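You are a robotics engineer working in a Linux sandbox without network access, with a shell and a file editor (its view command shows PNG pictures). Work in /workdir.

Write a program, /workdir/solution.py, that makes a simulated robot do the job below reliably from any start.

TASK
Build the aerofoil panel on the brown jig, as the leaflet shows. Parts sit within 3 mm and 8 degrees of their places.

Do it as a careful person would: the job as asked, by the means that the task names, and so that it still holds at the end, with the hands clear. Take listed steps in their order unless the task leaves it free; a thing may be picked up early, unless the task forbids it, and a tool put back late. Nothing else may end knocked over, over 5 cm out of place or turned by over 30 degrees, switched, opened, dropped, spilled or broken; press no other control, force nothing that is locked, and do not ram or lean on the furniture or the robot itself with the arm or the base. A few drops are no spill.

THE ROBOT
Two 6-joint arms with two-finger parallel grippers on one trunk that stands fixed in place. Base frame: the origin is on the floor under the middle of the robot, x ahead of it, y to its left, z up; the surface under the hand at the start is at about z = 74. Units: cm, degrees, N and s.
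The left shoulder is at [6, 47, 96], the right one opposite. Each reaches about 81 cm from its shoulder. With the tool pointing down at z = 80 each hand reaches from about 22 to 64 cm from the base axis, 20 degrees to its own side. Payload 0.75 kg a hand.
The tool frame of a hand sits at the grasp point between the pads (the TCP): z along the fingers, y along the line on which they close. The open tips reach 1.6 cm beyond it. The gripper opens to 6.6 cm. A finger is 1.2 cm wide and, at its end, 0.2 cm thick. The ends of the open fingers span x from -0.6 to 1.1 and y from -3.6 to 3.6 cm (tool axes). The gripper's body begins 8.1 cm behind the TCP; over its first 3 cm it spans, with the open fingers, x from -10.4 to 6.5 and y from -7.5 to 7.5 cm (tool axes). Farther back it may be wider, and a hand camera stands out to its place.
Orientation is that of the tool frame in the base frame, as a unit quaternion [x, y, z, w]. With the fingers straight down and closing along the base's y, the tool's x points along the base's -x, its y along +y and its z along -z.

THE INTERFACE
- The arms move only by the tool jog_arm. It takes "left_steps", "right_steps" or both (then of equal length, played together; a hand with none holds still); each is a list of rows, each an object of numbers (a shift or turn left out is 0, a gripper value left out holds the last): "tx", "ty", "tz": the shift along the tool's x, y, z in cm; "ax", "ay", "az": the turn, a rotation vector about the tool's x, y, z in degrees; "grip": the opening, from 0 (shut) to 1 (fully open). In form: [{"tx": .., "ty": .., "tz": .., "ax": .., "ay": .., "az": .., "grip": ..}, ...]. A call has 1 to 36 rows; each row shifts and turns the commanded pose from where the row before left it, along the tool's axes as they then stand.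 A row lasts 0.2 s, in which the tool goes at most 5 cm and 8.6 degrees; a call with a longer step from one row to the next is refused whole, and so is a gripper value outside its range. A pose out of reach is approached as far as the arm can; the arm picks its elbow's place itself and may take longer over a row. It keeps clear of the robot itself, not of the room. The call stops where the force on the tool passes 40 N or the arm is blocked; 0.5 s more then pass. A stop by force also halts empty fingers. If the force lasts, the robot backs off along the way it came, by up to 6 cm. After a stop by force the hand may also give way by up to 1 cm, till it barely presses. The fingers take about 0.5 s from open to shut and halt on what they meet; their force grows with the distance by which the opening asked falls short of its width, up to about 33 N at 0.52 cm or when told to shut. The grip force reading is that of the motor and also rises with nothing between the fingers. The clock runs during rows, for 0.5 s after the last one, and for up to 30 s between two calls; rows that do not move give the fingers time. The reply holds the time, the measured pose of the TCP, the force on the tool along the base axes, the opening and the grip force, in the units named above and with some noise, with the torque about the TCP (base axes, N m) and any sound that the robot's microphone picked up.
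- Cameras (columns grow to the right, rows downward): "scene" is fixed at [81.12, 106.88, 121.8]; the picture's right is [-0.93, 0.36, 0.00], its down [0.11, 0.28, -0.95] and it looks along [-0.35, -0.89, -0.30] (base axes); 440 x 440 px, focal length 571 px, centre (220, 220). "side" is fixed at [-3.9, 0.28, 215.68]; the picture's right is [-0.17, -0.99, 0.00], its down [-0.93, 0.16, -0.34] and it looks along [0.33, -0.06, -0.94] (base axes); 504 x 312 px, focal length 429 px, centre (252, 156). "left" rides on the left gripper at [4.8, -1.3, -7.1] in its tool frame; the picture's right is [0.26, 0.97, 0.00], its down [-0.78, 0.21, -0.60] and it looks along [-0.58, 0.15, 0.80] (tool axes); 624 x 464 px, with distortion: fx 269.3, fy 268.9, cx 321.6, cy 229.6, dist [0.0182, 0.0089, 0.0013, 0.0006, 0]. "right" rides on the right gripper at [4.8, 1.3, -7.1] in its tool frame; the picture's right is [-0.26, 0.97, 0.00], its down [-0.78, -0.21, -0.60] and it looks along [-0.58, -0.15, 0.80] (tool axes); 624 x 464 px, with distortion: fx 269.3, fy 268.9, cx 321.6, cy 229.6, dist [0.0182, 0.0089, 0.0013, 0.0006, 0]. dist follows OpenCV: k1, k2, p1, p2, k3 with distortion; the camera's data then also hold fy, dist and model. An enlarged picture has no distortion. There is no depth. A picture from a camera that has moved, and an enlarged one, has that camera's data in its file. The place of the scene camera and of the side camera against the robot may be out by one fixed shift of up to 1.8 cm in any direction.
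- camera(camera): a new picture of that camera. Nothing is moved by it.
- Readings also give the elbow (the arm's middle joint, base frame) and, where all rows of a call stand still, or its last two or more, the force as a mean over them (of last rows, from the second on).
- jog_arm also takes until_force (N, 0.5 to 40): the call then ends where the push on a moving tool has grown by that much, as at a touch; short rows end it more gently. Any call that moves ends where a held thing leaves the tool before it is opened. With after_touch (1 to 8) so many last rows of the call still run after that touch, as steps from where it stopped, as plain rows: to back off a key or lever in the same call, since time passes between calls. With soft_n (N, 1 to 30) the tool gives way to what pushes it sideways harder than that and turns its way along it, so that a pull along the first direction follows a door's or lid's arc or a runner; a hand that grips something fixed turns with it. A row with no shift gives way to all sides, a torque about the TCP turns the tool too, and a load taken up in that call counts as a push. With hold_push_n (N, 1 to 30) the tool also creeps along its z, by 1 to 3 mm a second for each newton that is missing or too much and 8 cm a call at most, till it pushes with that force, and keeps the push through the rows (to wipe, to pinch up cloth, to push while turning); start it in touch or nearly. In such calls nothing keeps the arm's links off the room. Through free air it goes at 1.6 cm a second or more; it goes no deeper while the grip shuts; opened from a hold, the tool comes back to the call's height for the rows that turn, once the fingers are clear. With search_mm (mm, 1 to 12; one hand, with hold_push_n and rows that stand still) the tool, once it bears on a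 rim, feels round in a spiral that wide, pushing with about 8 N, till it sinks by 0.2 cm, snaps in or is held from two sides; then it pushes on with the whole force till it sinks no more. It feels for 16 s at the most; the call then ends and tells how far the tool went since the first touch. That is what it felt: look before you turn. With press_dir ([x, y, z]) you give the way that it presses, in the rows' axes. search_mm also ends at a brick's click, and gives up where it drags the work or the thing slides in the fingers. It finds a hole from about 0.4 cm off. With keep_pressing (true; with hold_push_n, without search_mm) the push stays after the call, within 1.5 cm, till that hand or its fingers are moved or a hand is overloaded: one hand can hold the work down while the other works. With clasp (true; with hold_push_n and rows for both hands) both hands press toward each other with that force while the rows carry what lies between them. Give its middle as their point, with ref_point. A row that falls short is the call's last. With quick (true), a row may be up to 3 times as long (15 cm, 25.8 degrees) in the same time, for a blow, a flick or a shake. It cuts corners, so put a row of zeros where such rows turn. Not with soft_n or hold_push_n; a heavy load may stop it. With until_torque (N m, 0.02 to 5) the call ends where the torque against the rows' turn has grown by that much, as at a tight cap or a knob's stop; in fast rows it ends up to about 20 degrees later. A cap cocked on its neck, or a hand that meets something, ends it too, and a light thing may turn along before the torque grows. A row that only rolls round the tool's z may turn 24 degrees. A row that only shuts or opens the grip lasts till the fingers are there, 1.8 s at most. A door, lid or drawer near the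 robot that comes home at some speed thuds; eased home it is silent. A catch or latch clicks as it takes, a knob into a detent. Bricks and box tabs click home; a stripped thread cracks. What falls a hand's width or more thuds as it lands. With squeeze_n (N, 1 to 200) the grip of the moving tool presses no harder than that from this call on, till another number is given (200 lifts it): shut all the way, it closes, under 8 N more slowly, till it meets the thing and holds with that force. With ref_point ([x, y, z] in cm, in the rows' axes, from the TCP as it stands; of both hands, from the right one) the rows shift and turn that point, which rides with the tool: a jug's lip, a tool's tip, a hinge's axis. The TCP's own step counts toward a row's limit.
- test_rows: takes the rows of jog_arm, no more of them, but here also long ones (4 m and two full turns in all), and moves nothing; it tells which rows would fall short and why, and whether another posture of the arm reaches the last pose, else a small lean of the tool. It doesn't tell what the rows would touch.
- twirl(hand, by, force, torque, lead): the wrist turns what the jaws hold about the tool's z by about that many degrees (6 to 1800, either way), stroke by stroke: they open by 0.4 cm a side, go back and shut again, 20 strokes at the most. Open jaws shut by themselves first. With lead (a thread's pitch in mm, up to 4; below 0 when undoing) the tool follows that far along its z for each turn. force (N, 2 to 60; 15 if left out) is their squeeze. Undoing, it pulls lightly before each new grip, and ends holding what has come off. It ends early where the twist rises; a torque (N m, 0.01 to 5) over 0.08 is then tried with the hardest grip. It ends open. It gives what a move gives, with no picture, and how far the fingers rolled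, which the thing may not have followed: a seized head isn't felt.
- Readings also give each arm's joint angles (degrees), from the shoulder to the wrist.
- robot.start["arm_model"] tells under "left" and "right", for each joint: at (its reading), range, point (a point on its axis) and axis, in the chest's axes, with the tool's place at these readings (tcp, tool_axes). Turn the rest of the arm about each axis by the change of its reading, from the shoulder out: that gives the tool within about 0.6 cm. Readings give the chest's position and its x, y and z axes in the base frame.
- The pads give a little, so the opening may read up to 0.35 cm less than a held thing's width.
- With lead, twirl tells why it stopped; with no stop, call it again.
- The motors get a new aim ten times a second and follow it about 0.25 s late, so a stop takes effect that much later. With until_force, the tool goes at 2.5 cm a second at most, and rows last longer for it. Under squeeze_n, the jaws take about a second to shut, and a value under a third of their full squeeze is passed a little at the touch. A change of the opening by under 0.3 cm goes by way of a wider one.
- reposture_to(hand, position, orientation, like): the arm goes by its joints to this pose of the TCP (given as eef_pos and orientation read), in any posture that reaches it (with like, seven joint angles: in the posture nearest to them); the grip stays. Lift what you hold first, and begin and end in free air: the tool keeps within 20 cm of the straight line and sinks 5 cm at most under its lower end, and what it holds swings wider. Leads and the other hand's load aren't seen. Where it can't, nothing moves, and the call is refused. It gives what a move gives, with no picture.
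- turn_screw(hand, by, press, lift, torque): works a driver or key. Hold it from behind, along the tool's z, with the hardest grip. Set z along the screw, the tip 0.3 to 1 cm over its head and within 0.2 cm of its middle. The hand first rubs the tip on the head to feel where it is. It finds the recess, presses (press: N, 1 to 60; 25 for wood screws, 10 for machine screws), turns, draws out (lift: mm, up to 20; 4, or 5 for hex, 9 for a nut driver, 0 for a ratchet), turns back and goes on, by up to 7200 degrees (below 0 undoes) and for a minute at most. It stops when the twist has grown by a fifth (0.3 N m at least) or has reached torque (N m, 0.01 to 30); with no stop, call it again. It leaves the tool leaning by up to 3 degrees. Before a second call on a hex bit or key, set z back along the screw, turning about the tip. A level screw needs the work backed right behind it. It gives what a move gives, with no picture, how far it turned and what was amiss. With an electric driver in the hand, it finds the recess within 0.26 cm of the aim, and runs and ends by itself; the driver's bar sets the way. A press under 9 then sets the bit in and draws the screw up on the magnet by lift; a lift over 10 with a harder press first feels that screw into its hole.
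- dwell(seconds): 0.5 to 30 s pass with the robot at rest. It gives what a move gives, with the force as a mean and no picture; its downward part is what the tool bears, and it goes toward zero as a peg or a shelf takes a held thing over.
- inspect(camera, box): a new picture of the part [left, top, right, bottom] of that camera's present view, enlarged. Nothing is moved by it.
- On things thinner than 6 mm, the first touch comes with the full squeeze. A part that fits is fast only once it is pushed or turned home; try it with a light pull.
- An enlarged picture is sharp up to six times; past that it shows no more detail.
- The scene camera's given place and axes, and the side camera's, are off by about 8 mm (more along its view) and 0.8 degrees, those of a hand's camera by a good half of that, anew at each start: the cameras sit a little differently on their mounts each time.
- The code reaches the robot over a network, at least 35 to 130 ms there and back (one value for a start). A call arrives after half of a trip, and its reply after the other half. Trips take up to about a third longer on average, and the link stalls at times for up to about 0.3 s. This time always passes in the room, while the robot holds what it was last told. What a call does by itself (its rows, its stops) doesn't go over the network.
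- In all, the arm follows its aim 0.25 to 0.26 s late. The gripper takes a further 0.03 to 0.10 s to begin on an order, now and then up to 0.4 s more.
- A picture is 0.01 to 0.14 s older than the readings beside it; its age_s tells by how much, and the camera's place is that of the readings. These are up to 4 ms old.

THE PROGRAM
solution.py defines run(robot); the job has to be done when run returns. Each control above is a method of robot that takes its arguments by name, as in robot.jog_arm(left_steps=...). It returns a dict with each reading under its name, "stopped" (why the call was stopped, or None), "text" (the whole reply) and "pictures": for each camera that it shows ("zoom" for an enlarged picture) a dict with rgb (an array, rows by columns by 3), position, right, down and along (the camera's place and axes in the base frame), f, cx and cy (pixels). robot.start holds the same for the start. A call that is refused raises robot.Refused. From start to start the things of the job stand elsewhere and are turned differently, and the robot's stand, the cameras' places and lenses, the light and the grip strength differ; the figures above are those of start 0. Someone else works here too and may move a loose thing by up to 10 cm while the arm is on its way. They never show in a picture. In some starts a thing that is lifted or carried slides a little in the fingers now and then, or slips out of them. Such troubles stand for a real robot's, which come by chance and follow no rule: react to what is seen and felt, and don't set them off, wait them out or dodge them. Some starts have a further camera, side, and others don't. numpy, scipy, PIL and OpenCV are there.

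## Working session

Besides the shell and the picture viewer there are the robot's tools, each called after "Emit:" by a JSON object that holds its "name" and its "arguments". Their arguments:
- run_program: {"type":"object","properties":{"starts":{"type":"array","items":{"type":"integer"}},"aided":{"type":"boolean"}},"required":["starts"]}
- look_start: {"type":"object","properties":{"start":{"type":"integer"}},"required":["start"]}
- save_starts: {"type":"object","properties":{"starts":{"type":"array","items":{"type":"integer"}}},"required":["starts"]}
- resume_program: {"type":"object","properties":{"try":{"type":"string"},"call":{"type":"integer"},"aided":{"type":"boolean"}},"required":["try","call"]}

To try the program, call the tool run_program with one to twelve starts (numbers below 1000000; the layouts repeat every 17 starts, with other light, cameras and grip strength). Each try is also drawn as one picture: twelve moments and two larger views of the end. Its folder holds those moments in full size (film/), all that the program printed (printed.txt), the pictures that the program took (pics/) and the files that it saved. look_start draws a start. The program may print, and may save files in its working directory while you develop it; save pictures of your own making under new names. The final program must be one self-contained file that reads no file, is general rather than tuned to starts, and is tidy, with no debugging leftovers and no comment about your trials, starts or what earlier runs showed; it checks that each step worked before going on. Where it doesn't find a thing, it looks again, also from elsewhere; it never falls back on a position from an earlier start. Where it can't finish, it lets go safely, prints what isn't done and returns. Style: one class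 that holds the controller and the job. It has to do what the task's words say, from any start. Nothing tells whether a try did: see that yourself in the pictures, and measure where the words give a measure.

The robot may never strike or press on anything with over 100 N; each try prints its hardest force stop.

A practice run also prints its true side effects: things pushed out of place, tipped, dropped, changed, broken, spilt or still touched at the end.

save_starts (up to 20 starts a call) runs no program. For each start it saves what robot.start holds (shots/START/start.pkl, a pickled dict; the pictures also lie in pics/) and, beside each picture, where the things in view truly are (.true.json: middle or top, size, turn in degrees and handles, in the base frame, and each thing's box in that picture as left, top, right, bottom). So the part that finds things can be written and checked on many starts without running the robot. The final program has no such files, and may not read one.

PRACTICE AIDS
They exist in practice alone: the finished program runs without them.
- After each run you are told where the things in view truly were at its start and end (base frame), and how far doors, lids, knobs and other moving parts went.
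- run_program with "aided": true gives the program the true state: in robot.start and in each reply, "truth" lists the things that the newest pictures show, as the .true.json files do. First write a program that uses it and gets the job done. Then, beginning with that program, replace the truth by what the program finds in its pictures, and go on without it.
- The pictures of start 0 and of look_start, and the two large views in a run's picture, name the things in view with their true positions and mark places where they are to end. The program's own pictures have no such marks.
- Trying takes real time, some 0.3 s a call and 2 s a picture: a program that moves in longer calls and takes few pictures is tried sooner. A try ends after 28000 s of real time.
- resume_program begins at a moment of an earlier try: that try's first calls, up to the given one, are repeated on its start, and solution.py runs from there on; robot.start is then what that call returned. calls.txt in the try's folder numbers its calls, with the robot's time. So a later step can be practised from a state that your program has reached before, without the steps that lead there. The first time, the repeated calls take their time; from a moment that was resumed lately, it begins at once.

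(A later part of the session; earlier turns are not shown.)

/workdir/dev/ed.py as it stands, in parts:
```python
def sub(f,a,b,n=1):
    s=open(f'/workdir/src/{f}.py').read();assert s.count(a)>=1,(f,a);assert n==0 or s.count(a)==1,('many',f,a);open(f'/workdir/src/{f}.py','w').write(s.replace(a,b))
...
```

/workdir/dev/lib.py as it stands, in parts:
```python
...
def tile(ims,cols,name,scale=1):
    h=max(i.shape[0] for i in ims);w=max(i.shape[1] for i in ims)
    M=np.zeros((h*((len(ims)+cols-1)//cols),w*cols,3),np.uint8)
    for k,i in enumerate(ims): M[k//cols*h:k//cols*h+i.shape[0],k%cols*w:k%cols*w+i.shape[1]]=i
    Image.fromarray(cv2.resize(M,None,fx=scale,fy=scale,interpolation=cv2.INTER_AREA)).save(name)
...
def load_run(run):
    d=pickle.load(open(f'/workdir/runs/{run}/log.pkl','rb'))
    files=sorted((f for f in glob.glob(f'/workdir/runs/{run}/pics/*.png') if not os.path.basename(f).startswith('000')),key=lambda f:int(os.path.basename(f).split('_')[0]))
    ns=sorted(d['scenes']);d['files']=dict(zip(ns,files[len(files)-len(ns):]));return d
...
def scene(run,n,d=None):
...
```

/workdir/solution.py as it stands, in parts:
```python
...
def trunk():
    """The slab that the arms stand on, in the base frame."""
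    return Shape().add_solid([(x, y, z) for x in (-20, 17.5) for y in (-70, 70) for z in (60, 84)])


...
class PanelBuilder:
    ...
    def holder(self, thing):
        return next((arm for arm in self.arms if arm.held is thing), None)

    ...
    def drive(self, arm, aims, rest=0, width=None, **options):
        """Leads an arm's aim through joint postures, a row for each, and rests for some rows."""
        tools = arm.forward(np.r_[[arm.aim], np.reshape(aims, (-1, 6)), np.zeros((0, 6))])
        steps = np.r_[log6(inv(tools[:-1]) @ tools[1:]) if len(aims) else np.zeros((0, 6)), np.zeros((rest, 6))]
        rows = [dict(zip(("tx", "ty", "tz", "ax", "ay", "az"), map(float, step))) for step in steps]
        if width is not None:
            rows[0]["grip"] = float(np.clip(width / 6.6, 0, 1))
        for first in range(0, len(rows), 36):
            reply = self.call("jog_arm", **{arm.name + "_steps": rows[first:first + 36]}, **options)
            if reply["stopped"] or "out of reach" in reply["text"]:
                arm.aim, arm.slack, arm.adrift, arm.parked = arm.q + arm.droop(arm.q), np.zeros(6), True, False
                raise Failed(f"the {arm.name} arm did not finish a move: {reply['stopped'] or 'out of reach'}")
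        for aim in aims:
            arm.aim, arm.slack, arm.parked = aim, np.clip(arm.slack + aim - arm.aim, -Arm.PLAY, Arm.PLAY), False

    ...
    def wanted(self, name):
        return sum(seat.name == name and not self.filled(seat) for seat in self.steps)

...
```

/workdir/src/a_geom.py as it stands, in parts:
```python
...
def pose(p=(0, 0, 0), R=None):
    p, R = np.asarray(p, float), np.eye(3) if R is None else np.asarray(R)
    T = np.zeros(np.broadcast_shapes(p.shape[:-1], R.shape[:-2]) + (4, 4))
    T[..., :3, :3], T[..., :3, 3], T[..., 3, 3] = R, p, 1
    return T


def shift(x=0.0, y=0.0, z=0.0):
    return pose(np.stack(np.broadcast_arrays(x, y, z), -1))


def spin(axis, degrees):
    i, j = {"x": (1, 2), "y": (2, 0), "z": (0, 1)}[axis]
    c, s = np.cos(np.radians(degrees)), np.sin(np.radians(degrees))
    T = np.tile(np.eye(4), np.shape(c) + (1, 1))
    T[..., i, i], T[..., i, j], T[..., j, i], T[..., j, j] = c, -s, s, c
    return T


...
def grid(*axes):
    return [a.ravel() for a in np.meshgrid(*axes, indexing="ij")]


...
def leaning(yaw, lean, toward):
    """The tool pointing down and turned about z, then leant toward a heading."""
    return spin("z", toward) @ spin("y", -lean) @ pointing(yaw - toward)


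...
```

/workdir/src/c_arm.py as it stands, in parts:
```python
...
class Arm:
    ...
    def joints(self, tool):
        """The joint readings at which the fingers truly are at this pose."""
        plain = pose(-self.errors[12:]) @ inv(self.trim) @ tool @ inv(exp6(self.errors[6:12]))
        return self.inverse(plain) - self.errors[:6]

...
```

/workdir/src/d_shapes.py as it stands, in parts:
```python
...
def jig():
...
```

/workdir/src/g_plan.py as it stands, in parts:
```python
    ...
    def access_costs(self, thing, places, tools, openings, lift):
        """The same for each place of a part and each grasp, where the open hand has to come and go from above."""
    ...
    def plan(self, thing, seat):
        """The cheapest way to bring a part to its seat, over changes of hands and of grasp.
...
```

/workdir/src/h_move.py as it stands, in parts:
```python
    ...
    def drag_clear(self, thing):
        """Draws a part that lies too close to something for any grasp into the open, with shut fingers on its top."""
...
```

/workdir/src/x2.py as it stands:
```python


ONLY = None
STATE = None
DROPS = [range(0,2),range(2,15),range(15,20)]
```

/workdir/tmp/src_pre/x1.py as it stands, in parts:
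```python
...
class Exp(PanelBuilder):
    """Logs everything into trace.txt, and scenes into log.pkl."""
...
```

```bash
cd /workdir; cat src/d_kinds.py; cat dev/lib.py; cat dv.sh; dev/t.sh 043_start130 0 120 2>/dev/null | grep -v "steady\|grip" | head -80; cat dev/t.sh
```

```text
def jaws(width, floor, frames=np.eye(4), xs=(0,), leans=(0,), cost=0.0):
    """Grasps that close along a frame's y and reach down to its z = floor: the tool's pose, the width and a cost."""
    x, lean, flip = grid(xs, leans, (0, 180))
    tips = shift(x, 0, floor + 0.5 * abs(np.sin(np.radians(lean)))) @ pointing(0, lean) @ spin("z", flip)
    tools = tips @ shift(-0.24, 0, -1.62)
    return [(frame @ tool, width, cost + abs(slant) / 45)
            for frame in frames.reshape(-1, 4, 4) for tool, slant in zip(tools, lean)]


def all_round(axis, width, middle, depth=0.3):
    """Grasps from every side that close along an axis of a part."""
    frame = {"x": spin("z", 90), "y": np.eye(4), "z": spin("x", 90)}[axis]
    return jaws(width, -depth, pose(middle) @ frame @ spin("y", np.arange(0, 360, 30)), cost=3)


class Kind:
    """A kind of part: its form, its grasps, and its colour by warmth (red over blue), redness and brightness."""

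    def __init__(self, name, shape, colour, grasps, spots, turns=(), twins=(), squeeze=200, drops=(0,), white=None,
                 shoves=(), play=(0.3, 0.3, 0.6, 3, 6, 2), clarity=0.1):
        self.name, self.shape, self.colour, self.squeeze = name, shape, colour, squeeze
        self.turns = np.array([np.eye(4), *turns])       # those that leave it looking the same
        self.twins = np.reshape(twins, (-1, 4, 4))       # those that could be mistaken for it
        self.drops = np.array(drops)                     # the heights from which it slides home by itself
        self.spots = np.array(spots)                     # where it may be pressed on
        self.shoves = shoves                             # where, and which way, it may be pushed from the side
        self.white = white                               # points on a white piece of it
        self.play = play                                 # how far it may lie off its seat
        self.clarity = clarity                           # how well it has to show there
        self.sizes = np.sort(np.ptp(shape.cloud, axis=0))
        self.long, self.slender = bool(self.sizes[2] > 30), bool(self.sizes[2] > 10)
        self.rests = shape.rests()
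        self.grasps = [grasp for grasp in grasps
                       if shape.clearance(gripper(round(grasp[1] + 0.2, 1)), grasp[0][None], 0.1)[0] > 0]


def kinds():
    ends, across, leans = (np.eye(4), spin("z", 180)), spin("z", 90), np.arange(-45, 46, 15)
    bar_spots, rib_spots = [(0, y, 0.4) for y in (-13.8, 0, 13.8)], [(-4.6, 0, 2.55), (0, 0, 2.33), (4.2, 0, 1.52)]

    def upset(axis, height):
        return shift(z=height) @ spin(axis, 180)

    def bar_grasps(floor):
        return [grasp for y in np.arange(-3, 4) * 4.6 for grasp in jaws(0.8, floor, across, [y], leans, abs(y) / 3)]

    def rib_grasps(width):
        along = zip((-6.8, -4.5, -2.1, -0.1, 1.9, 4.6, 6.6), (0.8, 1.1, 1.1, 1.1, 0.7, 0.3, 0.15),
                    (5, 3, 1, 0, 1, 3, 5))
        upright = [grasp for x, floor, cost in along for grasp in jaws(width, floor, xs=[x], leans=leans, cost=cost)]
        flat = shift(-1, 0, 1.25) @ spin("x", np.array([90, -90]))
        return (upright + jaws(width, -1.2, spin("y", 180), (-1.9, 2.1), (-45, 0, 45), 3)
                + jaws(2.5, 0.03 - width / 2, flat, leans=(-20, 0, 20), cost=3))

    def nose_grasps():
        return (all_round("y", 4.1, (0.4, 0, 1.3)) + all_round("x", 4.5, (0, 0, 1.0), 0.4)
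                + all_round("z", 2.55, (1.2, 0, 1.28)))

    return {kind.name: kind for kind in (
        Kind("spruce spar", spar(), lambda warm, red, bright: (warm > 0.32) & (red < 0.4), bar_grasps(-0.28), bar_spots,
             [end @ spin("y", roll) for end in ends for roll in (0, 90, 180, 270)][1:]),
        Kind("carbon tube", tube(), lambda warm, red, bright: (bright < -0.55) & (abs(warm) < 0.25),
             bar_grasps(-0.35), bar_spots,
             [end @ spin("y", roll) for end in ends for roll in (0, -30, -15, 15, 30)][1:]),
        Kind("plywood rib", rib(0.2, [(-5.89, 1.16, 0.58, 0), (-0.23, 1.13, 0.51, 1.22)]),
             lambda warm, red, bright: (warm > 0.15) & (warm < 0.46), rib_grasps(0.4), rib_spots),
        Kind("end rib", rib(0.3, [(-0.27, 1.13, 0.28, 0)]),
             lambda warm, red, bright: ((warm < -0.15) | (abs(warm - 0.3) < 0.15)) & (bright < -0.4),
             rib_grasps(0.6), rib_spots),
        Kind("foam block", nose_block(),
             lambda warm, red, bright: (warm < -0.12) & (warm > -0.45) & (red < 0.48 * warm),
             jaws(4.1, 1.65, xs=[1.1], leans=leans) + nose_grasps(), [(0.8, 0, 2.48)],
             twins=[ends[1], upset("x", 2.6), upset("y", 2.6)], squeeze=8, drops=(1.05,),
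             play=(0.8, 0.1, 0.5, 1, 9, 1), clarity=1.55,
             shoves=[((-2.27, 0, 0.87), (1, 0, 0)), ((2.23, 0, 0.5), (-1, 0, 0))]),
        Kind("tray", tray(), lambda warm, red, bright: (bright > 0.11) & (abs(warm - 0.05) < 0.14),
             jaws(3.38, 0.72, across, (-0.8, 0, 0.8), np.arange(-30, 31, 10)) + jaws(4.08, 0.8, leans=leans, cost=1)
             + all_round("x", 3.38, (0, 0, 0.8)) + all_round("y", 4.08, (0, 0, 0.8))
             + all_round("z", 1.55, (1.15, 0, 0.78)) + all_round("z", 1.55, (-1.15, 0, 0.78)),
             [(-1.23, 0, 1.55), (1.23, 0, 1.55)], ends[1:], [upset("x", 1.55)], drops=(0, 1.75)),
        Kind("servo", servo(), lambda warm, red, bright: (warm < -0.42) & (bright > -1.05),
             jaws(1.19, 1.65, across, leans=leans) + jaws(2.3, 1.85, leans=leans, cost=1.5)
             + all_round("x", 1.19, (0, 0, 1.1), 0.2) + all_round("y", 2.3, (0, 0, 0.8), 0.2), [(0, 0.4, 3.03)],
             twins=ends[1:], drops=(0, 0.4), white=level(circle(0, 0.56, 0.35, 8), 2.95)),
        Kind("pitot block", pitot(), lambda warm, red, bright: (warm > 0.8) & (red > 0.42),
             jaws(0.58, 3.0, xs=[0.4], leans=leans) + all_round("y", 0.58, (0.4, 0, 3.7), 0.2) + nose_grasps(),
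             [(0.4, 0, 4.58)],
             twins=ends[1:]))}


class Thing:
    """Something in the room. A part has a kind, and a seat once it lies where it belongs."""

    def __init__(self, shape, place=None, kind=None):
        self.shape, self.place, self.kind = shape, place, kind
        self.seat, self.merit = None, 0.0
        self.felt_at = None     # where it was last known to be in the fingers
        self.askew = False      # it was found fallen, and need not lie on a level face
        self.stuck = False      # it lies near its seat and pressing did not bring it home


class Seat:
    """Where a part belongs on the jig, and how deep it goes in between its neighbours."""

    def __init__(self, name, place, depth):
        self.name, self.place, self.depth = name, place, depth


def leaflet_steps():
    bays = (STATIONS[1:] + STATIONS[:-1]) / 2 + [0.05, 0, 0, 0, 0, 0, -0.05]
    return ([Seat("spruce spar", shift(-3.28, 0, 0.4), 0.7)]
            + [Seat("end rib" if abs(y) > 16 else "plywood rib", shift(y=y), 1.1) for y in STATIONS]
            + [Seat("foam block", shift(-6, y), 2.6) for y in np.delete(bays, 3)]
            + [Seat("tray", shift(-0.2), 2.5), Seat("servo", shift(-0.2), 1.55),
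               Seat("spruce spar", shift(-3.29, 0, 2.2), 0.8), Seat("carbon tube", shift(2.93, 0, 1.38), 1.0),
               Seat("pitot block", shift(-6), 2.6)])
import pickle,time,sys
exec(''.join(open(f'/workdir/src/{n}.py').read() for n in('a_geom','b_view','c_arm','d_shapes','d_kinds','e_core','f_find','g_plan','h_move','i_job','y_debug')))
def load_shots(run):
    out={}
    for k,s in pickle.load(open(f'/workdir/runs/{run}/log.pkl','rb'))[1].items():
        v=View(s['pic']);v.camera,v.fingers,v.zoom,v.info=s['camera'],s['fingers'],s['zoom'],s;out[k]=v;v.free=v.valid.copy()
        for t in v.pixel(v.fingers): cv2.fillConvexPoly(v.free,np.clip(t,-3000,3000).astype(np.int32),0)
    return out
def ortho(v,T,u,w,ppc=90,name=None,items=()):
    "plane x-z of the frame T (in room)"
    U,W=np.meshgrid(np.arange(*u,1/ppc),np.arange(w[1],w[0],-1/ppc))
    P=carry(T,np.stack([U,0*U,W],-1))
    im=np.clip(v.sample(v.rgb,v.project(P)),0,255)
    im=(255*(im/255)**.7).astype(np.uint8).copy()
    for a in range(int(np.ceil(u[0])),int(u[1])+1):
        x=int(round((a-u[0])*ppc));im[::4,min(x,im.shape[1]-1)]=(255,0,0);cv2.putText(im,str(a),(x+2,12),0,.45,(255,0,0))
    for a in range(int(np.ceil(w[0])),int(w[1])+1):
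        y=int(round((w[1]-a)*ppc));im[min(y,im.shape[0]-1),::4]=(255,0,0);cv2.putText(im,str(a),(2,y-2),0,.45,(255,0,0))
    for poly in items:
        for a,b in zip(poly,np.roll(poly,-1,0)):
            for t in np.linspace(0,1,int(np.linalg.norm(np.subtract(a,b))*ppc/4)+2):
                p=np.array(a)*(1-t)+np.array(b)*t
                x,y=int(round((p[0]-u[0])*ppc)),int(round((w[1]-p[1])*ppc))
                if 0<=x<im.shape[1] and 0<=y<im.shape[0]: im[y,x]=(0,255,0)
    if name: Image.fromarray(im).save(name)
    return im
def tile(ims,cols,name,scale=1):
    h=max(i.shape[0] for i in ims);w=max(i.shape[1] for i in ims)
    M=np.zeros((h*((len(ims)+cols-1)//cols),w*cols,3),np.uint8)
    for k,i in enumerate(ims): M[k//cols*h:k//cols*h+i.shape[0],k%cols*w:k%cols*w+i.shape[1]]=i
    Image.fromarray(cv2.resize(M,None,fx=scale,fy=scale,interpolation=cv2.INTER_AREA)).save(name)
def bundle(make,par,free,views,places,reaches=(6,4,3,2,2),sig=(.15,.25),extra=None,part=(1,1,.01,.01,.01,5),world=None):
    """places: of the shape in each camera (start); world: the shape's place in the room (common prior)"""
    par=dict(par);places=list(places);nv=len(views)
    for reach in reaches:
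        S=make(par);others=[make({**par,f:par[f]+1e-4}) for f in free];obs=[]
        for v,T in zip(views,places):
            scr=v.fingers if extra is None else np.concatenate([v.fingers,carry(inv(v.camera),extra)])
            P,N=v.edges(S,T,scr,2)
            a,b=S.edges[:,0],S.edges[:,1];d=b-a
            t=np.clip(((P[:,None]-a)*d).sum(2)/np.maximum((d*d).sum(1),1e-9),0,1);i=np.linalg.norm(a+t[...,None]*d-P[:,None],axis=2).argmin(1);t=t[np.arange(len(P)),i][:,None]
            D=np.array([(o.edges[i,0]*(1-t)+o.edges[i,1]*t-P)/1e-4 for o in others]).reshape(len(free),len(P),3)
            C=carry(T,P);z=v.zoom**.7;o,s=v.steps_across(v.pixel(C),N,reach*z)
            g=np.c_[N,-(N*C[:,:2]).sum(1)/C[:,2]]*(v.f/C[:,2:])@T[:3,:3]
            obs.append((o/z,np.clip((s-.03)/.08,0,1),np.c_[g,np.radians(np.cross(P,g)),np.einsum('knd,nd->nk',D,g)]/z))
        x=np.zeros(6*nv+6+len(free))
        for it in range(12):
            w0=max(.5,reach*1.0*.75**it);H=np.eye(len(x))*1.;b=np.zeros(len(x));st=[]
            ii=np.arange(6*nv,6*nv+6);H[ii,ii]+=1/np.array(part)**2
            for k,(o,s,A) in enumerate(obs):
                ii=np.r_[6*k:6*k+6,6*nv+6:len(x)]
                r=o-(A@x[ii])[:,None];w=s*np.exp(-(r/w0)**2);j=w.argmax(1);a=np.arange(len(j));r=r[a,j];w=w[a,j]
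                H[np.ix_(ii,ii)]+=A.T@(A*w[:,None])*2;b[ii]+=A.T@(w*r)*2;st.append((len(r),(w>.2).mean(),np.sqrt((w*r*r).sum()/max(w.sum(),1e-9))))
                e=log6(inv(places[k])@inv(views[k].camera)@world);W=np.linalg.inv(doubt(*sig));ii=np.r_[6*k:6*k+6,6*nv:6*nv+6];A=np.c_[np.eye(6),-np.eye(6)]
                H[np.ix_(ii,ii)]+=A.T@W@A;b[ii]+=A.T@W@(e-A@x[ii])
            x+=np.linalg.solve(H,b)
        places=[T@exp6(x[6*k:6*k+6]) for k,T in enumerate(places)];world=world@exp6(x[6*nv:6*nv+6])
        for i,f in enumerate(free): par[f]+=x[6*nv+6+i]
    sd=np.sqrt(np.diag(np.linalg.inv(H)))[6*nv+6:]
    print(' '.join(f'{k}={par[k]:.3f}'+(f'({s:.2f})' if s>.012 else '') for k,s in zip(free,sd)))
    print(' '.join(f'[{n} {a:.2f} {r:.2f}]' for n,a,r in st), log6(world))
    print(np.array([log6(inv(world)@v.camera@T) for v,T in zip(views,places)]))
    return par,places,world
def search(v,S,world,r=.8,dyaw=20):
    best=None
    for yaw in np.arange(-dyaw,dyaw+1,5):
        T=inv(v.camera)@world@spin('z',yaw);a=np.arange(-r,r+.01,.08);Ts=T@shift(*grid(a,a))
        s=v.scores(*v.edges(S,T,v.fingers,6),Ts,2*v.zoom**.7)
        if best is None or s.max()>best[0]: best=s.max(),Ts[s.argmax()]
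    return best[1]

import json,glob
class Stub: pass
def builder(st,J=None):
    r=Stub();r.start=pickle.load(open(f'/workdir/shots/{st%17}/start.pkl','rb'));B=PanelBuilder(r)
    if J is not None: B.jig.place=J;B.furnish()
    return B
def truth(st):
    T={}
    for f in glob.glob(f'/workdir/shots/{st%17}/pics/*.true.json'):
        for t in json.load(open(f))['things']: T[tuple(t['centre'])]=t
    return list(T.values())
def load_run(run):
    d=pickle.load(open(f'/workdir/runs/{run}/log.pkl','rb'))
    files=sorted((f for f in glob.glob(f'/workdir/runs/{run}/pics/*.png') if not os.path.basename(f).startswith('000')),key=lambda f:int(os.path.basename(f).split('_')[0]))
    ns=sorted(d['scenes']);d['files']=dict(zip(ns,files[len(files)-len(ns):]));return d
_B={}
def scene(run,n,d=None):
    "builder with the world as at picture n, and the view"
    d=d or load_run(run);s=d['scenes'][n];f=d['files'][n]
    pic=json.load(open(f[:-3]+'json'));pic['rgb']=np.array(Image.open(f).convert('RGB'))
    st=int(run.split('start')[1].split('_')[0]);B=_B.get(st) or builder(st);_B[st]=B
    B.things=B.things[:8];B.jig.place=s['jig'];B.reference=B.jig.shape
    if s['jig'] is not None: B.furnish()
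    for k,T in s['fixtures'].items(): getattr(B,k).place=T
    for a,(w,T) in zip(B.arms,s['bodies']): a.body.shape,a.body.place,a.width,a.held=gripper(opened(w,0)),T,w,None
    arm=getattr(B,s['arm']);arm.mount=s['mount']
    for name,T,seated,held in s['things']:
        t=Thing(B.kinds[name].shape,T,B.kinds[name]);t.seat=True if seated else None;B.things.append(t)
        if seated and 'rib' in name: B.reference=Shape().add(B.reference,np.eye(4)).add(t.shape,inv(B.jig.place)@T)
        if held:
            a=arm if s['hold'] is not None else B.other(arm);a.held=t;a.hold=inv(a.body.place)@T
    v=View(pic);v.camera,v.arm=s['camera'],arm;v.fingers=carry(inv(arm.mount),arm.body.shape.triangles);v.free=v.valid.copy()
    for t in v.pixel(v.fingers): cv2.fillConvexPoly(v.free,np.clip(t,-3000,3000).astype(np.int32),0)
    return B,v
def draw(B,v,scale=1,gamma=.75):
    im=(255*(np.clip(v.rgb,0,255)/255)**gamma).astype(np.uint8);im=cv2.resize(im,None,fx=scale,fy=scale,interpolation=cv2.INTER_CUBIC)
    for t in B.things:
        if t.place is None or not len(t.shape.edges): continue
        T=inv(v.camera)@t.place;P,_,_=v.edges(t.shape,T,B.screens(v,t),3.5/scale)
        c=(255,0,255) if B.holder(t) else (0,255,255) if t.kind and t.seat is None else (0,255,0)
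        for u in (v.pixel(carry(T,P))+.5)*scale-.5: im[int(round(u[1])),int(round(u[0]))]=c
    return im
#!/bin/sh
# dv.sh 'ONLY' [RUN STEP]
cd /workdir
python - "$@" <<'P'
import os,sys,pickle,base64,zlib
s=None
if len(sys.argv)>2:
    d=pickle.load(open(f'runs/{sys.argv[2]}/log.pkl','rb'))['snaps'][int(sys.argv[3])];s=base64.b64encode(zlib.compress(pickle.dumps(d))).decode();print('resume at call',d['n'])
open('src/x2.py','w').write(f'\n\nONLY = {sys.argv[1]}\nSTATE = {s!r}\nDROPS = {os.environ.get("DROPS", [])}\n')
P
./mk.sh y_debug.py x1.py x2.py
  49  note foam block 2.01 [19.97 -31.33 -1.91][.1 -.5 107.5] True
  49  note foam block 1.97 [10.81 -30.33 -1.84][.1 -.1 -136.6] True
  49  note foam block 1.99 [3.44 -27.00 -1.83][-.1 .1 -13.9] True
  49  note pitot block 2.01 [-19.35 -31.62 -1.90][-.6 .2 -42.9] True
  51  note foam block 2.03 [19.88 -31.38 -1.84][-.5 -.2 107.4] True
  51  note tray 1.94 [8.37 -48.17 -1.79][.1 .5 120.1] True
  53  note foam block 1.99 [10.74 -30.34 -1.86][.1 -.1 -136.6] True
  53  note foam block 1.89 [1.13 -44.17 -1.83][-.2 .1 -29.9] True
  55  note foam block 2.07 [19.94 -31.30 -1.83][-.1 -.1 107.4] True
  55  note foam block 2.06 [1.18 -44.13 -1.79][-.0 -.0 -30.1] True
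  55  note foam block 2.05 [-10.67 -45.08 -1.81][-.1 .1 93.1] True
  55  note foam block 1.95 [-5.15 -25.75 -1.84][-.3 -.2 120.8] True
  55  note servo 2.28 [-3.00 -33.78 -1.86][.2 .2 -99.6] True
  57  note spruce spar 1.95 [-23.82 -3.40 -1.53][.4 -1.1 -.1] True
  57  note spruce spar 1.81 [-14.05 .04 -.16][.1 -23.2 .0] True
  57  note carbon tube 1.78 [-17.13 .05 -.19][.3 -.0 .1] True
  57  === 0 spruce spar 0.0
  57  PICK right tip[.0 4.6 -.3] z[.0 .0 -1.0] cam[-.0 1.0 .0]
  59   track r ok [1.00 .93] [.05 -.02 -.12][-.3 -1.0 -.0] @ [-14.05 .06 -.29][34.6 .6 -176.6]
  59   again 1.81 [.05 -.02 -.12 -.29 -1.00 -.02]
  65   track r ok [.96 .89] [.00 -.03 -.17][-.5 -.1 .2] @ [-13.89 .34 5.09][-34.1 -2.2 176.5]
  65  INSERT right 
  69   track l ok [.84 .80] [.04 -.02 -.20][.2 .1 .2] @ [-3.26 -.39 4.91][-.6 .4 179.7]
  72   track l ok [.80 .79] [.07 -.02 -.18][.2 .0 .2] @ [-3.26 .20 2.43][.8 .1 -179.8]
  76   track l ok [.77 .72] [-.04 -.02 -.21][.1 -.3 .1] @ [-3.32 .08 2.01][.1 .1 179.9]
  85   lower [.10 .10 1.16 s-0.1] [-.16 -.07 .87 s0.1] [-.05 -.01 .34 s-0.0] [.07 .13 .24 s0.2] [.06 .12 .19 s0.5] [.07 .11 .20 s0.7]
  87   track l ok [.81 .78] [-.12 -.01 -.26][.1 .1 -.1] @ [-3.24 .20 .52][.5 -.1 -179.9]
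  87   misfit [.21 .15]
  93   misfit [.29 .21]
  93   track l ok [.99 .88] [.04 .24 -.02][-.3 -7.9 -.1] @ [-3.24 .24 .38][-.3 -7.9 -.1]
  93   misfit [.25 .05]
  93   PRESS spruce spar
 103   lower [-.02 -.08 .87 s-0.0] [-.06 -.05 .43 s-0.1] [-.02 -.03 .42 s0.3] [-.01 -.04 .36 s0.7] [-.00 -.03 .36 s1.1]
 109   RELOOK spruce spar
 114   misfit [.25 .05]
 114   track r ok [1.00 .94] [.03 .02 -.01][-.1 -.6 -.0] @ [-3.25 .02 .39][-.1 -.6 -.0]
 114   misfit [.04 .01]
 114  === 1 end rib -16.2
 114  PICK left tip[-6.8 .0 1.2] z[.7 .0 -.7] cam[.7 .0 .7]
 116   track l ok [.85 .78] [.02 .03 -.07][-.0 .3 -.1] @ [-1.52 26.50 -.30][-.1 .4 -.0]
 116   again 0.00 [.02 .03 -.07 -.04 .26 -.09]
#!/bin/sh
# t.sh RUN from to [width]: the trace between two calls;  t.sh RUN: failures
cd /workdir/runs
if [ -z "$2" ]; then grep -h "RECOVER\|PRESS\|RELOOK\|slow\|STOP\|SEARCH\|ASIDE" $1/trace.txt | sed "s/RECOVER Failed//" | cut -c1-170
else awk -v a=$2 -v b=$3 '$1>=a && $1<=b' $1/trace.txt | grep -v "grip . 6.6" | cut -c1-${4:-170}; fi
```

```bash
cd /workdir; grep -n "def trunk" -A14 src/d_shapes.py; grep -n "def room" -A14 src/d_shapes.py;  grep -n "def gripper" -A26 src/d_shapes.py; grep -n "def stand" -A14 src/d_shapes.py; dev/t.sh 043_start130 700 1100 200 | grep -v "steady\|grip" | sed -n '/=== 17/,/=== 18/p' | head -70
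```

```text
160:def trunk():
161-    """The slab that the arms stand on, in the base frame."""
162-    return Shape().add_solid([(x, y, z) for x in (-20, 17.5) for y in (-70, 70) for z in (60, 84)])
163-
164-
165-def room():
166-    """The table, the other work on its left half and the wall at its right end, in the jig's frame."""
167-    shape = Shape().add_solid([(x, y, z) for x in (-26, 44) for y in (-56, 130) for z in (-9, -BOARD)])
168-    shape.add_solid([(x, y, z) for x in (-26, 44) for y in (47.5, 130) for z in (-9, 0.8)])
169-    return shape.add_solid([(x, y, z) for x in (-90, 44) for y in (-70, -55.3) for z in (-9, 70)])
165:def room():
166-    """The table, the other work on its left half and the wall at its right end, in the jig's frame."""
167-    shape = Shape().add_solid([(x, y, z) for x in (-26, 44) for y in (-56, 130) for z in (-9, -BOARD)])
168-    shape.add_solid([(x, y, z) for x in (-26, 44) for y in (47.5, 130) for z in (-9, 0.8)])
169-    return shape.add_solid([(x, y, z) for x in (-90, 44) for y in (-70, -55.3) for z in (-9, 70)])
35:def gripper(width):
36-    """The hand as solids. All but the ends of the fingers are grown by the room that they need."""
37-    shape = Shape()
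38-    shape.triangles = finger_screens(width)
39-    for s in (-1, 1):
40-        rings = [rectangle(x, (s * (width / 2 + inner), s * (width / 2 + outer)), z) for z, x, inner, outer in
41-                 ((1.62, (-0.26, 0.74), 0, 0.18), (-2.5, (-1.8, 1.65), 0.3, 2.0), (-8, (-4.0, 3.2), 0.3, 4.0))]
42-        shape.add_solid(rings[0] + rings[1]).add_solid(rings[1] + rings[2])
43-    for x, y, z in ((span(0, 3.1), span(0, 8.3), (-11.6, -7.0)), ((2.5, 7.2), span(0, 3.0), (-11, -5.8)),
44-                    ((-11.6, -3), span(0, 3.2), (-15.4, -8.9)), (span(0, 3.9), span(0, 3.9), (-25, -11))):
45-        shape.add_solid(rectangle(x, y, z[0]) + rectangle(x, y, z[1]))
46-    return shape
47-
48-
49-def jig():
50-    shape = Shape().box(span(0, 9.47), span(0, 18.96), (-BOARD, 0), True, caps=(False, False))
51-    for y in STATIONS:
52-        half = 0.34 if abs(y) > 16 else 0.24
53-        for x in TABS:
54-            shape.loft(rectangle(span(x, 0.75), span(y, half), -0.19),
55-                       rectangle(span(x, 0.84), span(y, half + 0.09), 0),
56-                       caps=(False, False), rims=("foot", True), hollow=True, seams=False)
57-    shape.prism([(-8.5, 0), (-7.53, 0), (-8.11, 0.38), (-8.58, 0.38)], span(0, 16.5))
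58-    for x in (-2.2, 1.8):
59-        shape.box(span(x, 0.15), span(0, 1.2), (0, 0.46), True)
60-    for end in (-1, 1):
61-        for s in (-1, 1):
143:def stand():
144-    """The two bars that the spars lie on, with their pegs. Its origin is the middle between their tops."""
145-    shape = Shape()
146-    for y in (-11, 11):
147-        shape.box(span(0, 4.4), span(y, 0.8), (-1.2, 0), True)
148-        for x in (-3.65, -2.35, -0.65, 0.65, 2.35, 3.65):
149-            shape.box(span(x, 0.14), span(y, 0.8), (0, 0.6), True)
150-    return shape
151-
152-
153-def leaflet():
154-    """Its origin is the middle of its front foot; only its front shows edges."""
155-    front = np.array([(0, -21, 0.45), (0, 21, 0.45), (14.7, 21, 26.1), (14.7, -21, 26.1)])
156-    shape = Shape().loft(front, front + [0.15, 0, -0.1], solid=False)
157-    return shape.add_solid([(x, y, z) for x, z in ((-0.1, 0), (-0.1, 0.5), (14.7, 26.3), (30, 0)) for y in (-21, 21)])
 736  === 17 spruce spar 0.0
 736  RECOVER Failed('there is no way to bring the spruce spar to its place')
 736  RECOVER Failed('there is no way to bring the spruce spar to its place')
 736  SEARCH spruce spar 1
 738  note spruce spar 1.91 [-23.84 -3.16 -1.40][-1.1 3.4 -.6] True
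 738  PICK right tip[.0 .0 -.3] z[.0 .0 -1.0] cam[-.0 -1.0 -.0]
 740   track r ok [1.00 .98] [-.06 .05 .00][.6 -3.8 .4] @ [-23.89 -3.11 -1.40][-.5 -.4 -.1]
 740   again 1.91 [-.06 .05 .00 .62 -3.78 .43]
 742   STOP ["right hand out of reach, approached as far as the arm can: row 3 (row 3: the arm would meet the robot's body; short by 0.5 cm and 0.0 degrees)"]
 742  RECOVER Failed('the right arm did not finish a move: out of reach')
 743  DRAG spruce spar [-23.89 -3.11 -1.40][-.5 -.4 -.1]
 747  cal r False 0.00 0 [.00 .00 .00 .00 .00 .00]
 752  lower [.07 .07 1.37 s0.0] [-.01 -.05 .91 s-0.0] [-.03 -.12 .80 s0.3] [.13 .15 .80 s0.7]
 754  RECOVER Failed('there is no way to bring the spruce spar to its place')
 754  SEARCH spruce spar 1
 756  note spruce spar 1.91 [-23.38 -2.78 -1.40][-.5 2.7 -.4] True
 756  PICK right tip[.0 .0 -.3] z[.0 .0 -1.0] cam[-.0 -1.0 -.0]
 758   track r ok [1.00 .98] [-.01 .04 -.01][.4 -3.4 .3] @ [-23.39 -2.74 -1.41][-.1 -.7 -.2]
 758   again 1.91 [-.01 .04 -.01 .38 -3.38 .26]
 764   track r ok [.97 .90] [-.00 -.00 .02][-.3 -.0 .1] @ [-23.51 -2.70 3.67][.2 -.3 -.7]
 764  INSERT right 
 768   track l ok [.90 .80] [.21 .00 -.00][.3 -.2 .2] @ [-3.38 -.52 6.82][-.1 -.3 -.4]
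 771   track l ok [.92 .78] [.27 .00 .05][.3 -.4 .1] @ [-3.25 .12 4.37][.2 -.3 .2]
 775   track l ok [.95 .82] [.20 .00 .01][.3 -.2 .2] @ [-3.22 .04 3.79][-.1 -.1 -.1]
 781   lower [.24 .06 1.57 s0.1] [.02 .02 1.05 s-0.0] [-.02 -.03 .90 s0.2] [.22 -.05 .85 s0.6] [.23 -.03 .84 s1.0]
 783   track l ok [.92 .84] [.23 .00 -.02][.3 -.3 .2] @ [-3.11 -.04 2.92][.0 -.5 -.0]
 783   misfit [.18 .73]
 784   rub 0.3 [-.02 .19 -.01]
 784   lower 
 786   track l ok [.93 .82] [.18 .00 -.04][.3 .2 .1] @ [-3.13 .18 2.90][.1 -.4 .1]
 786   misfit [.25 .72]
 787   rub 0.5 [-.16 .14 -.08]
 787   lower 
 789   track l ok [.92 .85] [.18 .00 -.03][.4 .2 .3] @ [-3.25 .29 2.86][.2 -.2 -.4]
 789   misfit [.33 .74]
 792   track l ok [.94 .82] [.20 -.00 -.01][.5 .1 .2] @ [-3.37 .35 4.08][.2 .1 -.4]
 796   track l ok [.94 .81] [.15 -.00 -.02][.4 .1 .3] @ [-3.31 .07 4.14][-.2 -.1 .1]
 808   lower [.06 -.02 1.18 s0.1] [.08 .00 .71 s-0.0] [.09 .08 .43 s0.1] [.05 .07 .18 s0.3] [.04 .06 .21 s0.5] [.05 .05 .22 s0.8]
 810   track l ok [.96 .82] [.14 .00 .01][.3 .5 .3] @ [-3.26 .09 2.19][.0 -.1 -.0]
 810   misfit [.10 -.00]
 816   misfit [.08 -.15]
 816   track l ok [.99 .90] [.02 .04 .01][.0 -.4 -.0] @ [-3.27 .04 2.21][.0 -.4 -.0]
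 816   misfit [.05 .02]
 816  === 18 carbon tube 0.0
```

```bash
cd /workdir/dev; cat > n1.py <<'E'
from lib import *
run='043_start130'
d=load_run(run)
ns=sorted(d['scenes']);n=[k for k in ns if k<=740][-1]
B,v=scene(run,n,d)
B.reference=B.jig.shape
print(B.jig.place[:3,3])
for a in B.arms:
    a.q=a.joints(a.home);a.body.place=a.home
sp=[t for t in B.things if t.kind and t.kind.name=='spruce spar' and not t.seat][0]
seat=B.steps[17]
class Got(Exception): pass
def pa(spot,but=None):
    yaw, lean, toward = grid(np.arange(-180, 180, 30), np.arange(0, 41, 10), (-45, 0, 45))
    tools = pose(spot) @ leaning(yaw, lean, toward) @ shift(-0.24, 0, -1.62)
    costs = B.access_costs(but, np.eye(4)[None], tools, np.zeros(len(tools)), 0)[0] + np.tile(lean / 10, 2)
    k=costs.argmin()%len(tools)
    fr=sys._getframe(1).f_locals
    raise Got(f"cost {costs.min():.1f} n {np.isfinite(costs).sum()} arm {costs.argmin()//len(tools)} yaw {yaw[k]} lean {lean[k]} heading {fr['heading'][fr['best']]} dist {fr['distance'][fr['best']]:.1f}")
B.point_at=pa;B.forget=lambda t:None
for x in (-22.5,-23,-23.5,-24,-24.5,-25,-25.6):
  for y,yaw in ((0,0),(-5,4),(5,-4)):
    sp.place=B.jig.place@shift(x,y,-1.4)@spin('z',yaw)
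    t=time.time();c,m,a=B.plan(sp,seat)
    s=''
    try: B.drag_clear(sp)
    except Got as e: s=str(e)
    print(x,y,yaw,f'{c:.1f}',m and m.__name__,a and a[0].name,f'{time.time()-t:.1f}s',s)
E
python n1.py
```

```text
[49.42 -7.44 75.85]
-22.5 0 0 3.8 pick right 6.4s cost 0.0 n 87 arm 0 yaw -180 lean 0 heading 210 dist 0.8
-22.5 -5 4 3.8 pick right 5.6s cost 0.0 n 44 arm 0 yaw -180 lean 0 heading 210 dist 1.6
-22.5 5 -4 3.8 pick right 5.9s cost 0.0 n 88 arm 0 yaw -180 lean 0 heading 150 dist 1.6
-23 0 0 3.8 pick right 5.9s cost 0.0 n 83 arm 0 yaw -180 lean 0 heading 270 dist 0.8
-23 -5 4 3.8 pick right 5.3s cost 0.0 n 42 arm 0 yaw -180 lean 0 heading 210 dist 1.6
-23 5 -4 4.1 pick right 6.5s cost 0.0 n 78 arm 0 yaw -180 lean 0 heading 180 dist 0.8
-23.5 0 0 5.6 pick right 5.6s cost 0.0 n 54 arm 0 yaw -180 lean 0 heading 300 dist 0.8
-23.5 -5 4 6.1 pick right 5.6s cost 0.0 n 28 arm 0 yaw -180 lean 0 heading 240 dist 1.6
-23.5 5 -4 6.3 pick right 5.4s cost 0.0 n 56 arm 0 yaw -180 lean 0 heading 120 dist 0.8
-24 0 0 inf None None 5.5s cost 0.0 n 36 arm 0 yaw -180 lean 0 heading 0 dist 0.8
-24 -5 4 21.7 pick right 5.6s cost 0.0 n 18 arm 0 yaw -180 lean 0 heading 240 dist 0.8
-24 5 -4 18.4 pick left 6.3s cost 0.0 n 36 arm 0 yaw -180 lean 0 heading 90 dist 0.8
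-24.5 0 0 inf None None 6.2s cost 0.0 n 24 arm 0 yaw -180 lean 0 heading 330 dist 1.6
-24.5 -5 4 22.5 pick right 5.8s cost 0.0 n 12 arm 0 yaw -180 lean 0 heading 270 dist 0.8
-24.5 5 -4 21.1 pick left 6.2s cost 0.0 n 24 arm 0 yaw -180 lean 0 heading 30 dist 0.8
-25 0 0 inf None None 6.7s cost 0.0 n 6 arm 0 yaw -180 lean 0 heading 330 dist 2.4
-25 -5 4 inf None None 6.1s cost 0.0 n 3 arm 0 yaw -180 lean 0 heading 330 dist 0.8
-25 5 -4 inf None None 6.1s cost 0.0 n 6 arm 0 yaw -180 lean 0 heading 30 dist 1.6
-25.6 0 0 inf None None 5.6s cost 0.0 n 6 arm 0 yaw -180 lean 0 heading 0 dist 2.4
-25.6 -5 4 inf None None 5.9s cost 0.0 n 3 arm 0 yaw -180 lean 0 heading 300 dist 2.4
-25.6 5 -4 inf None None 5.8s cost 0.0 n 6 arm 0 yaw -180 lean 0 heading 0 dist 1.6
```

```bash
cd /workdir; cat src/x1.py | sed -n 1,159p; cat dev/ed.py; grep -rh "robot's body" runs/0[34]*/trace.txt | cut -c1-220 | head -20
```

```text
import base64, zlib


def f2(v, n=2):
    return '[' + ' '.join(f'{x:.{n}f}'.replace('0.', '.', 1) if abs(x) < 1 else f'{x:.{n}f}' for x in np.ravel(v)) + ']'


class Exp(PanelBuilder):
    """Logs everything into trace.txt, and scenes into log.pkl."""
    def __init__(self, robot):
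        if STATE:
            fake = dict(f=1, cx=1, cy=1, right=[1, 0, 0], down=[0, 1, 0], along=[0, 0, 1], position=[0, 0, 0], rgb=np.zeros((9, 9, 3)))
            robot.start = dict(robot.start, pictures=dict(left=fake, right=fake))
        super().__init__(robot)
        self.scenes, self.trace, self.depth, self.log = {}, open('trace.txt', 'w'), 0, []
        self.snaps, self.out, self.inject, self.step, self.matches = {}, '', None, None, []
        self.chance = np.random.default_rng(int(abs(self.left.q).sum() * 100))
        self.drops = [int(self.chance.choice(g)) for g in DROPS]
    def say(self, *a):
        print(f'{self.robot.n:4d}', ' ' * self.depth, *a, file=self.trace, flush=True)
    def rel(self, T):
        v = log6(inv(self.jig.place) @ T); return f2(v[:3]) + f2(v[3:], 1)
    def drive(self, arm, aims, rest=0, width=None, **o):
        q0, a0 = arm.q.copy(), arm.aim.copy()
        if arm.held and not self.other(arm).held and width is None and self.step in self.drops and apart(arm.forward(q0), arm.forward(aims[-1]))[0] > 4.5 and self.chance.random() < .55: self.inject = arm.span
        try:
            super().drive(arm, aims, rest, width, **o)
        except Failed:
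            self.say('STOP', [s for s in self.robot.last['text'].split('\n') if 'reach' in s or 'stop' in s or 'heard' in s]); raise
        finally:
            self.log.append(dict(n=self.robot.n, arm=arm.name, q0=q0, a0=a0, q=arm.q.copy(), aim=arm.aim.copy(), slack=arm.slack.copy(), rest=rest, rows=len(aims), held=arm.held is not None, adrift=arm.adrift, force=self.robot.last[arm.name + "_force"], width=arm.width, tool=arm.tool(), strain=-arm.strain()[2], text=self.robot.last['text']))
        if width is not None and not len(aims): self.say('grip', arm.name[0], width, '->', arm.width, self.robot.last[arm.name + '_gripper_force'])
    def look(self, arm):
        view = super().look(arm); view.n = self.robot.n; self.keep(view); return view
    def keep(self, view):
        self.scenes[view.n] = dict(camera=view.camera, arm=view.arm.name, mount=view.arm.mount, width=view.arm.width, jig=self.jig.place, ref=len(self.reference.edges),
                                   hold=view.arm.hold if view.arm.held else None, bodies=[(a.width, a.body.place) for a in self.arms],
                                   things=[(t.kind.name, t.place, t.seat is not None, self.holder(t) is not None) for t in self.things if t.kind],
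                                   fixtures={k: getattr(self, k).place for k in ('leaflet', 'rack', 'stand')})
    def calibrate(self, view, start=None):
        fit, c0 = view.fit, view.camera
        def spy(*a): self.fitted = fit(*a); return self.fitted
        view.fit = spy; ok = super().calibrate(view, start); view.fit = fit; self.keep(view); f = self.fitted; d = log6(inv(c0) @ view.camera)
        if not ok or (self.rack.place is not None and (f.share < .6 or abs(d[:3]).max() > .12)): self.say('cal', view.arm.name[0], ok, f'{f.share:.2f}', f.count, f2(d))
        return ok
    def match(self, *a):
        r = super().match(*a); self.matches.append(r); return r
    def track(self, views, thing, frame, *sigmas):
        view, b, self.matches = views[0], thing.place, []
        ok = super().track(views, thing, frame, *sigmas)
        q, s, p = next((m for m in self.matches if m[2] is thing.place), max(self.matches, key=lambda m: m[0] + m[1])); d = log6(inv(frame) @ p @ inv(b) @ frame)
        for v in views: self.keep(v)
        self.say('track', view.arm.name[0], 'ok' if ok else 'FAILED', f2([s, q]), f2(d[:3]) + f2(d[3:], 1), '@', self.rel(thing.place)); return ok
    def call(self, name, **a):
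        rows = a.get('left_steps') or a.get('right_steps')
        if self.inject and rows and len(rows) >= 5:
            i = self.chance.integers(len(rows) - 4); rows[i]['grip'] = min(1., (self.inject + 1.3) / 6.6); rows[i + 3]['grip'] = 0.
            self.drops.remove(self.step); self.say('DROP row', i, 'of', len(rows)); self.out += f' D{self.step}@{self.robot.n}'
        self.inject = None
        return super().call(name, **a)
    def rub(self, arm, size):
        T = arm.tool(); super().rub(arm, size); self.say('rub', size, f2(arm.tool()[:3, 3] - T[:3, 3]))
    def note(self, thing):
        super().note(thing)
        if thing in self.things: self.say('note', thing.kind.name, f'{thing.merit:.2f}', self.rel(thing.place), thing in self.things)
    def find_again(self, view, thing):
        b = thing.place
        try: super().find_again(view, thing)
        finally: self.keep(view); self.say('again', f'{thing.merit:.2f}', f2(log6(inv(b) @ thing.place)))
    def steady(self, arm, goal, *a, **k):
        n = self.robot.n; super().steady(arm, goal, *a, **k); T = arm.tool()
        self.say('steady', self.robot.n - n, f2(T[:3, 3] - goal[:3, 3]), f2(log6(T @ inv(goal))[3:], 1))
    def lower(self, arm, goal, *a, **k):
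        n = len(self.log); super().lower(arm, goal, *a, **k)
        self.say('lower', ' '.join(f2(l['tool'][:3, 3] - goal[:3, 3])[:-1] + f" s{l['strain']:.1f}]" for l in self.log[n:]))
    def misfit(self, thing, place):
        m = super().misfit(thing, place)
        if 0 < m[0] < 9: self.say('misfit', f2(m))
        return m
    def press(self, thing, place):
        self.say('PRESS', thing.kind.name); self.out += ' P'; super().press(thing, place)
    def shove(self, spot, way, d):
        self.say('SHOVE', f2(way), f2(d)); self.out += 'S'; super().shove(spot, way, d)
    def look_at_seat(self, thing):
        self.say('RELOOK', thing.kind.name); self.out += ' L'; return super().look_at_seat(thing)
    def route(self, arm, goal, width):
        t = time.process_time()
        try: r = super().route(arm, goal, width); return r
        finally:
            if time.process_time() - t > 1: self.say('slow route', f'{time.process_time() - t:.1f}')
    def recover(self):
        e = sys.exc_info()[1]; self.say('RECOVER', repr(e))
        if not isinstance(e, Failed): self.out += ' EXC'; self.say(traceback.format_exc())
        super().recover()
    def get_bearings(self):
        if STATE is True:
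            self.restore(pickle.loads(zlib.decompress(base64.b64decode(STATES[min(STATES, key=lambda t: abs(t - self.robot.start['time']))]))))
            for a in self.arms: a.update(self.robot.start); a.adrift, a.parked = True, False
            self.move_hands()
        elif STATE: self.restore(pickle.loads(zlib.decompress(base64.b64decode(STATE))))
        else: super().get_bearings()
    def survey(self):
        if not STATE: super().survey(); self.out += f' s:{self.robot.n}'
    def search(self, kind, count=1):
        if len(self.loose(kind)) < count: self.say('SEARCH', kind.name, count)
        super().search(kind, count)
    def examine(self, spot, kind):
        self.say('EXAMINE', kind.name, f2(carry(inv(self.jig.place), spot), 1)); self.out += ' E'; super().examine(spot, kind)
    def drag_clear(self, thing):
        self.say('DRAG', thing.kind.name, self.rel(thing.place)); self.out += ' G'; super().drag_clear(thing)
    def check_panel(self):
        self.snaps[20] = self.snapshot(); self.say('=== 20 check'); super().check_panel()
    def fill(self, seat):
        k = self.steps.index(seat)
        if self.filled(seat) or (ONLY and k not in ONLY): return
        self.step = k; self.snaps.setdefault(k, self.snapshot()); n = self.robot.n; self.say(f'=== {k} {seat.name} {seat.place[1, 3]:.1f}')
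        try: super().fill(seat)
        finally:
            if self.robot.n - n > 60 or self.failures: self.out += f' {k}:{self.robot.n - n}' + '!' * self.failures
    def snapshot(self):
        arms = [{k: getattr(a, k) for k in 'errors trim slack sag parked adrift aim mount q width'.split()} for a in self.arms]
        return dict(arms=arms, cov=self.covariance, fix={k: getattr(self, k).place for k in ('jig', 'room', 'leaflet', 'rack', 'stand')}, hints=[(k.name, p) for k, p in self.hints],
                    things=[(t.kind.name, t.place, t.merit, None if t.seat is None else self.steps.index(t.seat)) for t in self.things if t.kind], n=self.robot.n)
    def restore(self, s):
        for a, d in zip(self.arms, s['arms']):
            a.__dict__.update(d)
        self.covariance, self.hints, self.robot.n = s['cov'], [(self.kinds[k], p) for k, p in s.get('hints', [])], s['n']
        for k, T in s['fix'].items(): getattr(self, k).place = T
        for name, T, merit, k in s['things']:
            t = Thing(self.kinds[name].shape, T, self.kinds[name]); t.merit, t.seat = merit, None if k is None else self.steps[k]; self.things.append(t)
            if t.seat and 'rib' in name: self.reference = Shape().add(self.reference, np.eye(4)).add(t.shape, t.seat.place)
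        self.move_hands()


def traced(name):
    def f(self, *a):
        arm = a[0]; g = a[-1]
        extra = f"tip{f2(carry(g[0], (.24, 0, 1.62)), 1)} z{f2(g[0][:3, 2], 1)} cam{f2(g[0][:3, 0], 1)}" if isinstance(g, tuple) else ''
        self.say(name.upper(), arm.name, extra); self.depth += 1
        try: return getattr(PanelBuilder, name)(self, *a)
        finally: self.depth -= 1
    f.__name__ = name
    setattr(Exp, name, f)


for _n in ('pick', 'hand_over', 'put_down', 'insert', 'set_aside'): traced(_n)


def run(robot):
    import io, contextlib
    B = Exp(Recorder(robot)); t0 = time.process_time(); text = io.StringIO()
    try:
        with contextlib.redirect_stdout(text): B.build()
    except Exception:
        traceback.print_exc(limit=-3, file=sys.stdout)
    print('jig', f2(B.jig.place[:2, 3], 1), B.out, f'cpu {time.process_time() - t0:.0f}', text.getvalue().strip().split('\n')[-1][:70])
    pickle.dump(dict(log=B.log, scenes=B.scenes, snaps=B.snaps), open('log.pkl', 'wb'))
def sub(f,a,b,n=1):
    s=open(f'/workdir/src/{f}.py').read();assert s.count(a)>=1,(f,a);assert n==0 or s.count(a)==1,('many',f,a);open(f'/workdir/src/{f}.py','w').write(s.replace(a,b))
def between(f,a,b,new):
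    "replace from a up to (not including) b"
    s=open(f'/workdir/src/{f}.py').read();assert s.count(a)==1,(f,a,s.count(a));i=s.index(a);j=len(s) if b is None else s.index(b,i+1);open(f'/workdir/src/{f}.py','w').write(s[:i]+new+s[j:])
 742   STOP ["right hand out of reach, approached as far as the arm can: row 3 (row 3: the arm would meet the robot's body; short by 0.5 cm and 0.0 degrees)"]
```

```bash
cd /workdir/dev; python - <<'E'
from ed import *
sub('e_core','''            if reply["stopped"] or "out of reach" in reply["text"]:
''','''            if "the robot's body" in reply["text"]:
                self.trunk.place = shift(0.5) @ self.trunk.place    # it needs more room than was thought
            if reply["stopped"] or "out of reach" in reply["text"]:
''')
E
cd ..; cat > src/x4.py <<'E'


_init, _loose = Exp.__init__, Exp.loose
def _i(self, robot):
    _init(self, robot); self.trunk.place = shift(-1.0)
def _l(self, kind):
    parts = _loose(self, kind)
    if self.step is not None and kind.long: parts = [p for p in parts if self.holder(p) or p.place[0, 3] < 28.5 or p.stuck or p.place[2, 3] < 75]
    return parts
Exp.__init__, Exp.loose = _i, _l
Exp.check_panel = lambda self: None
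Exp.wanted = lambda self, name: 1 if self.step is not None else PanelBuilder.wanted(self, name)
E
./dv.sh '[0]'; ./mk.sh y_debug.py x1.py x2.py x4.py; tail -22 solution.py
```

```text
        with contextlib.redirect_stdout(text): B.build()
    except Exception:
        traceback.print_exc(limit=-3, file=sys.stdout)
    print('jig', f2(B.jig.place[:2, 3], 1), B.out, f'cpu {time.process_time() - t0:.0f}', text.getvalue().strip().split('\n')[-1][:70])
    pickle.dump(dict(log=B.log, scenes=B.scenes, snaps=B.snaps), open('log.pkl', 'wb'))


ONLY = [0]
STATE = None
DROPS = []


_init, _loose = Exp.__init__, Exp.loose
def _i(self, robot):
    _init(self, robot); self.trunk.place = shift(-1.0)
def _l(self, kind):
    parts = _loose(self, kind)
    if self.step is not None and kind.long: parts = [p for p in parts if self.holder(p) or p.place[0, 3] < 28.5 or p.stuck or p.place[2, 3] < 75]
    return parts
Exp.__init__, Exp.loose = _i, _l
Exp.check_panel = lambda self: None
Exp.wanted = lambda self, name: 1 if self.step is not None else PanelBuilder.wanted(self, name)
```

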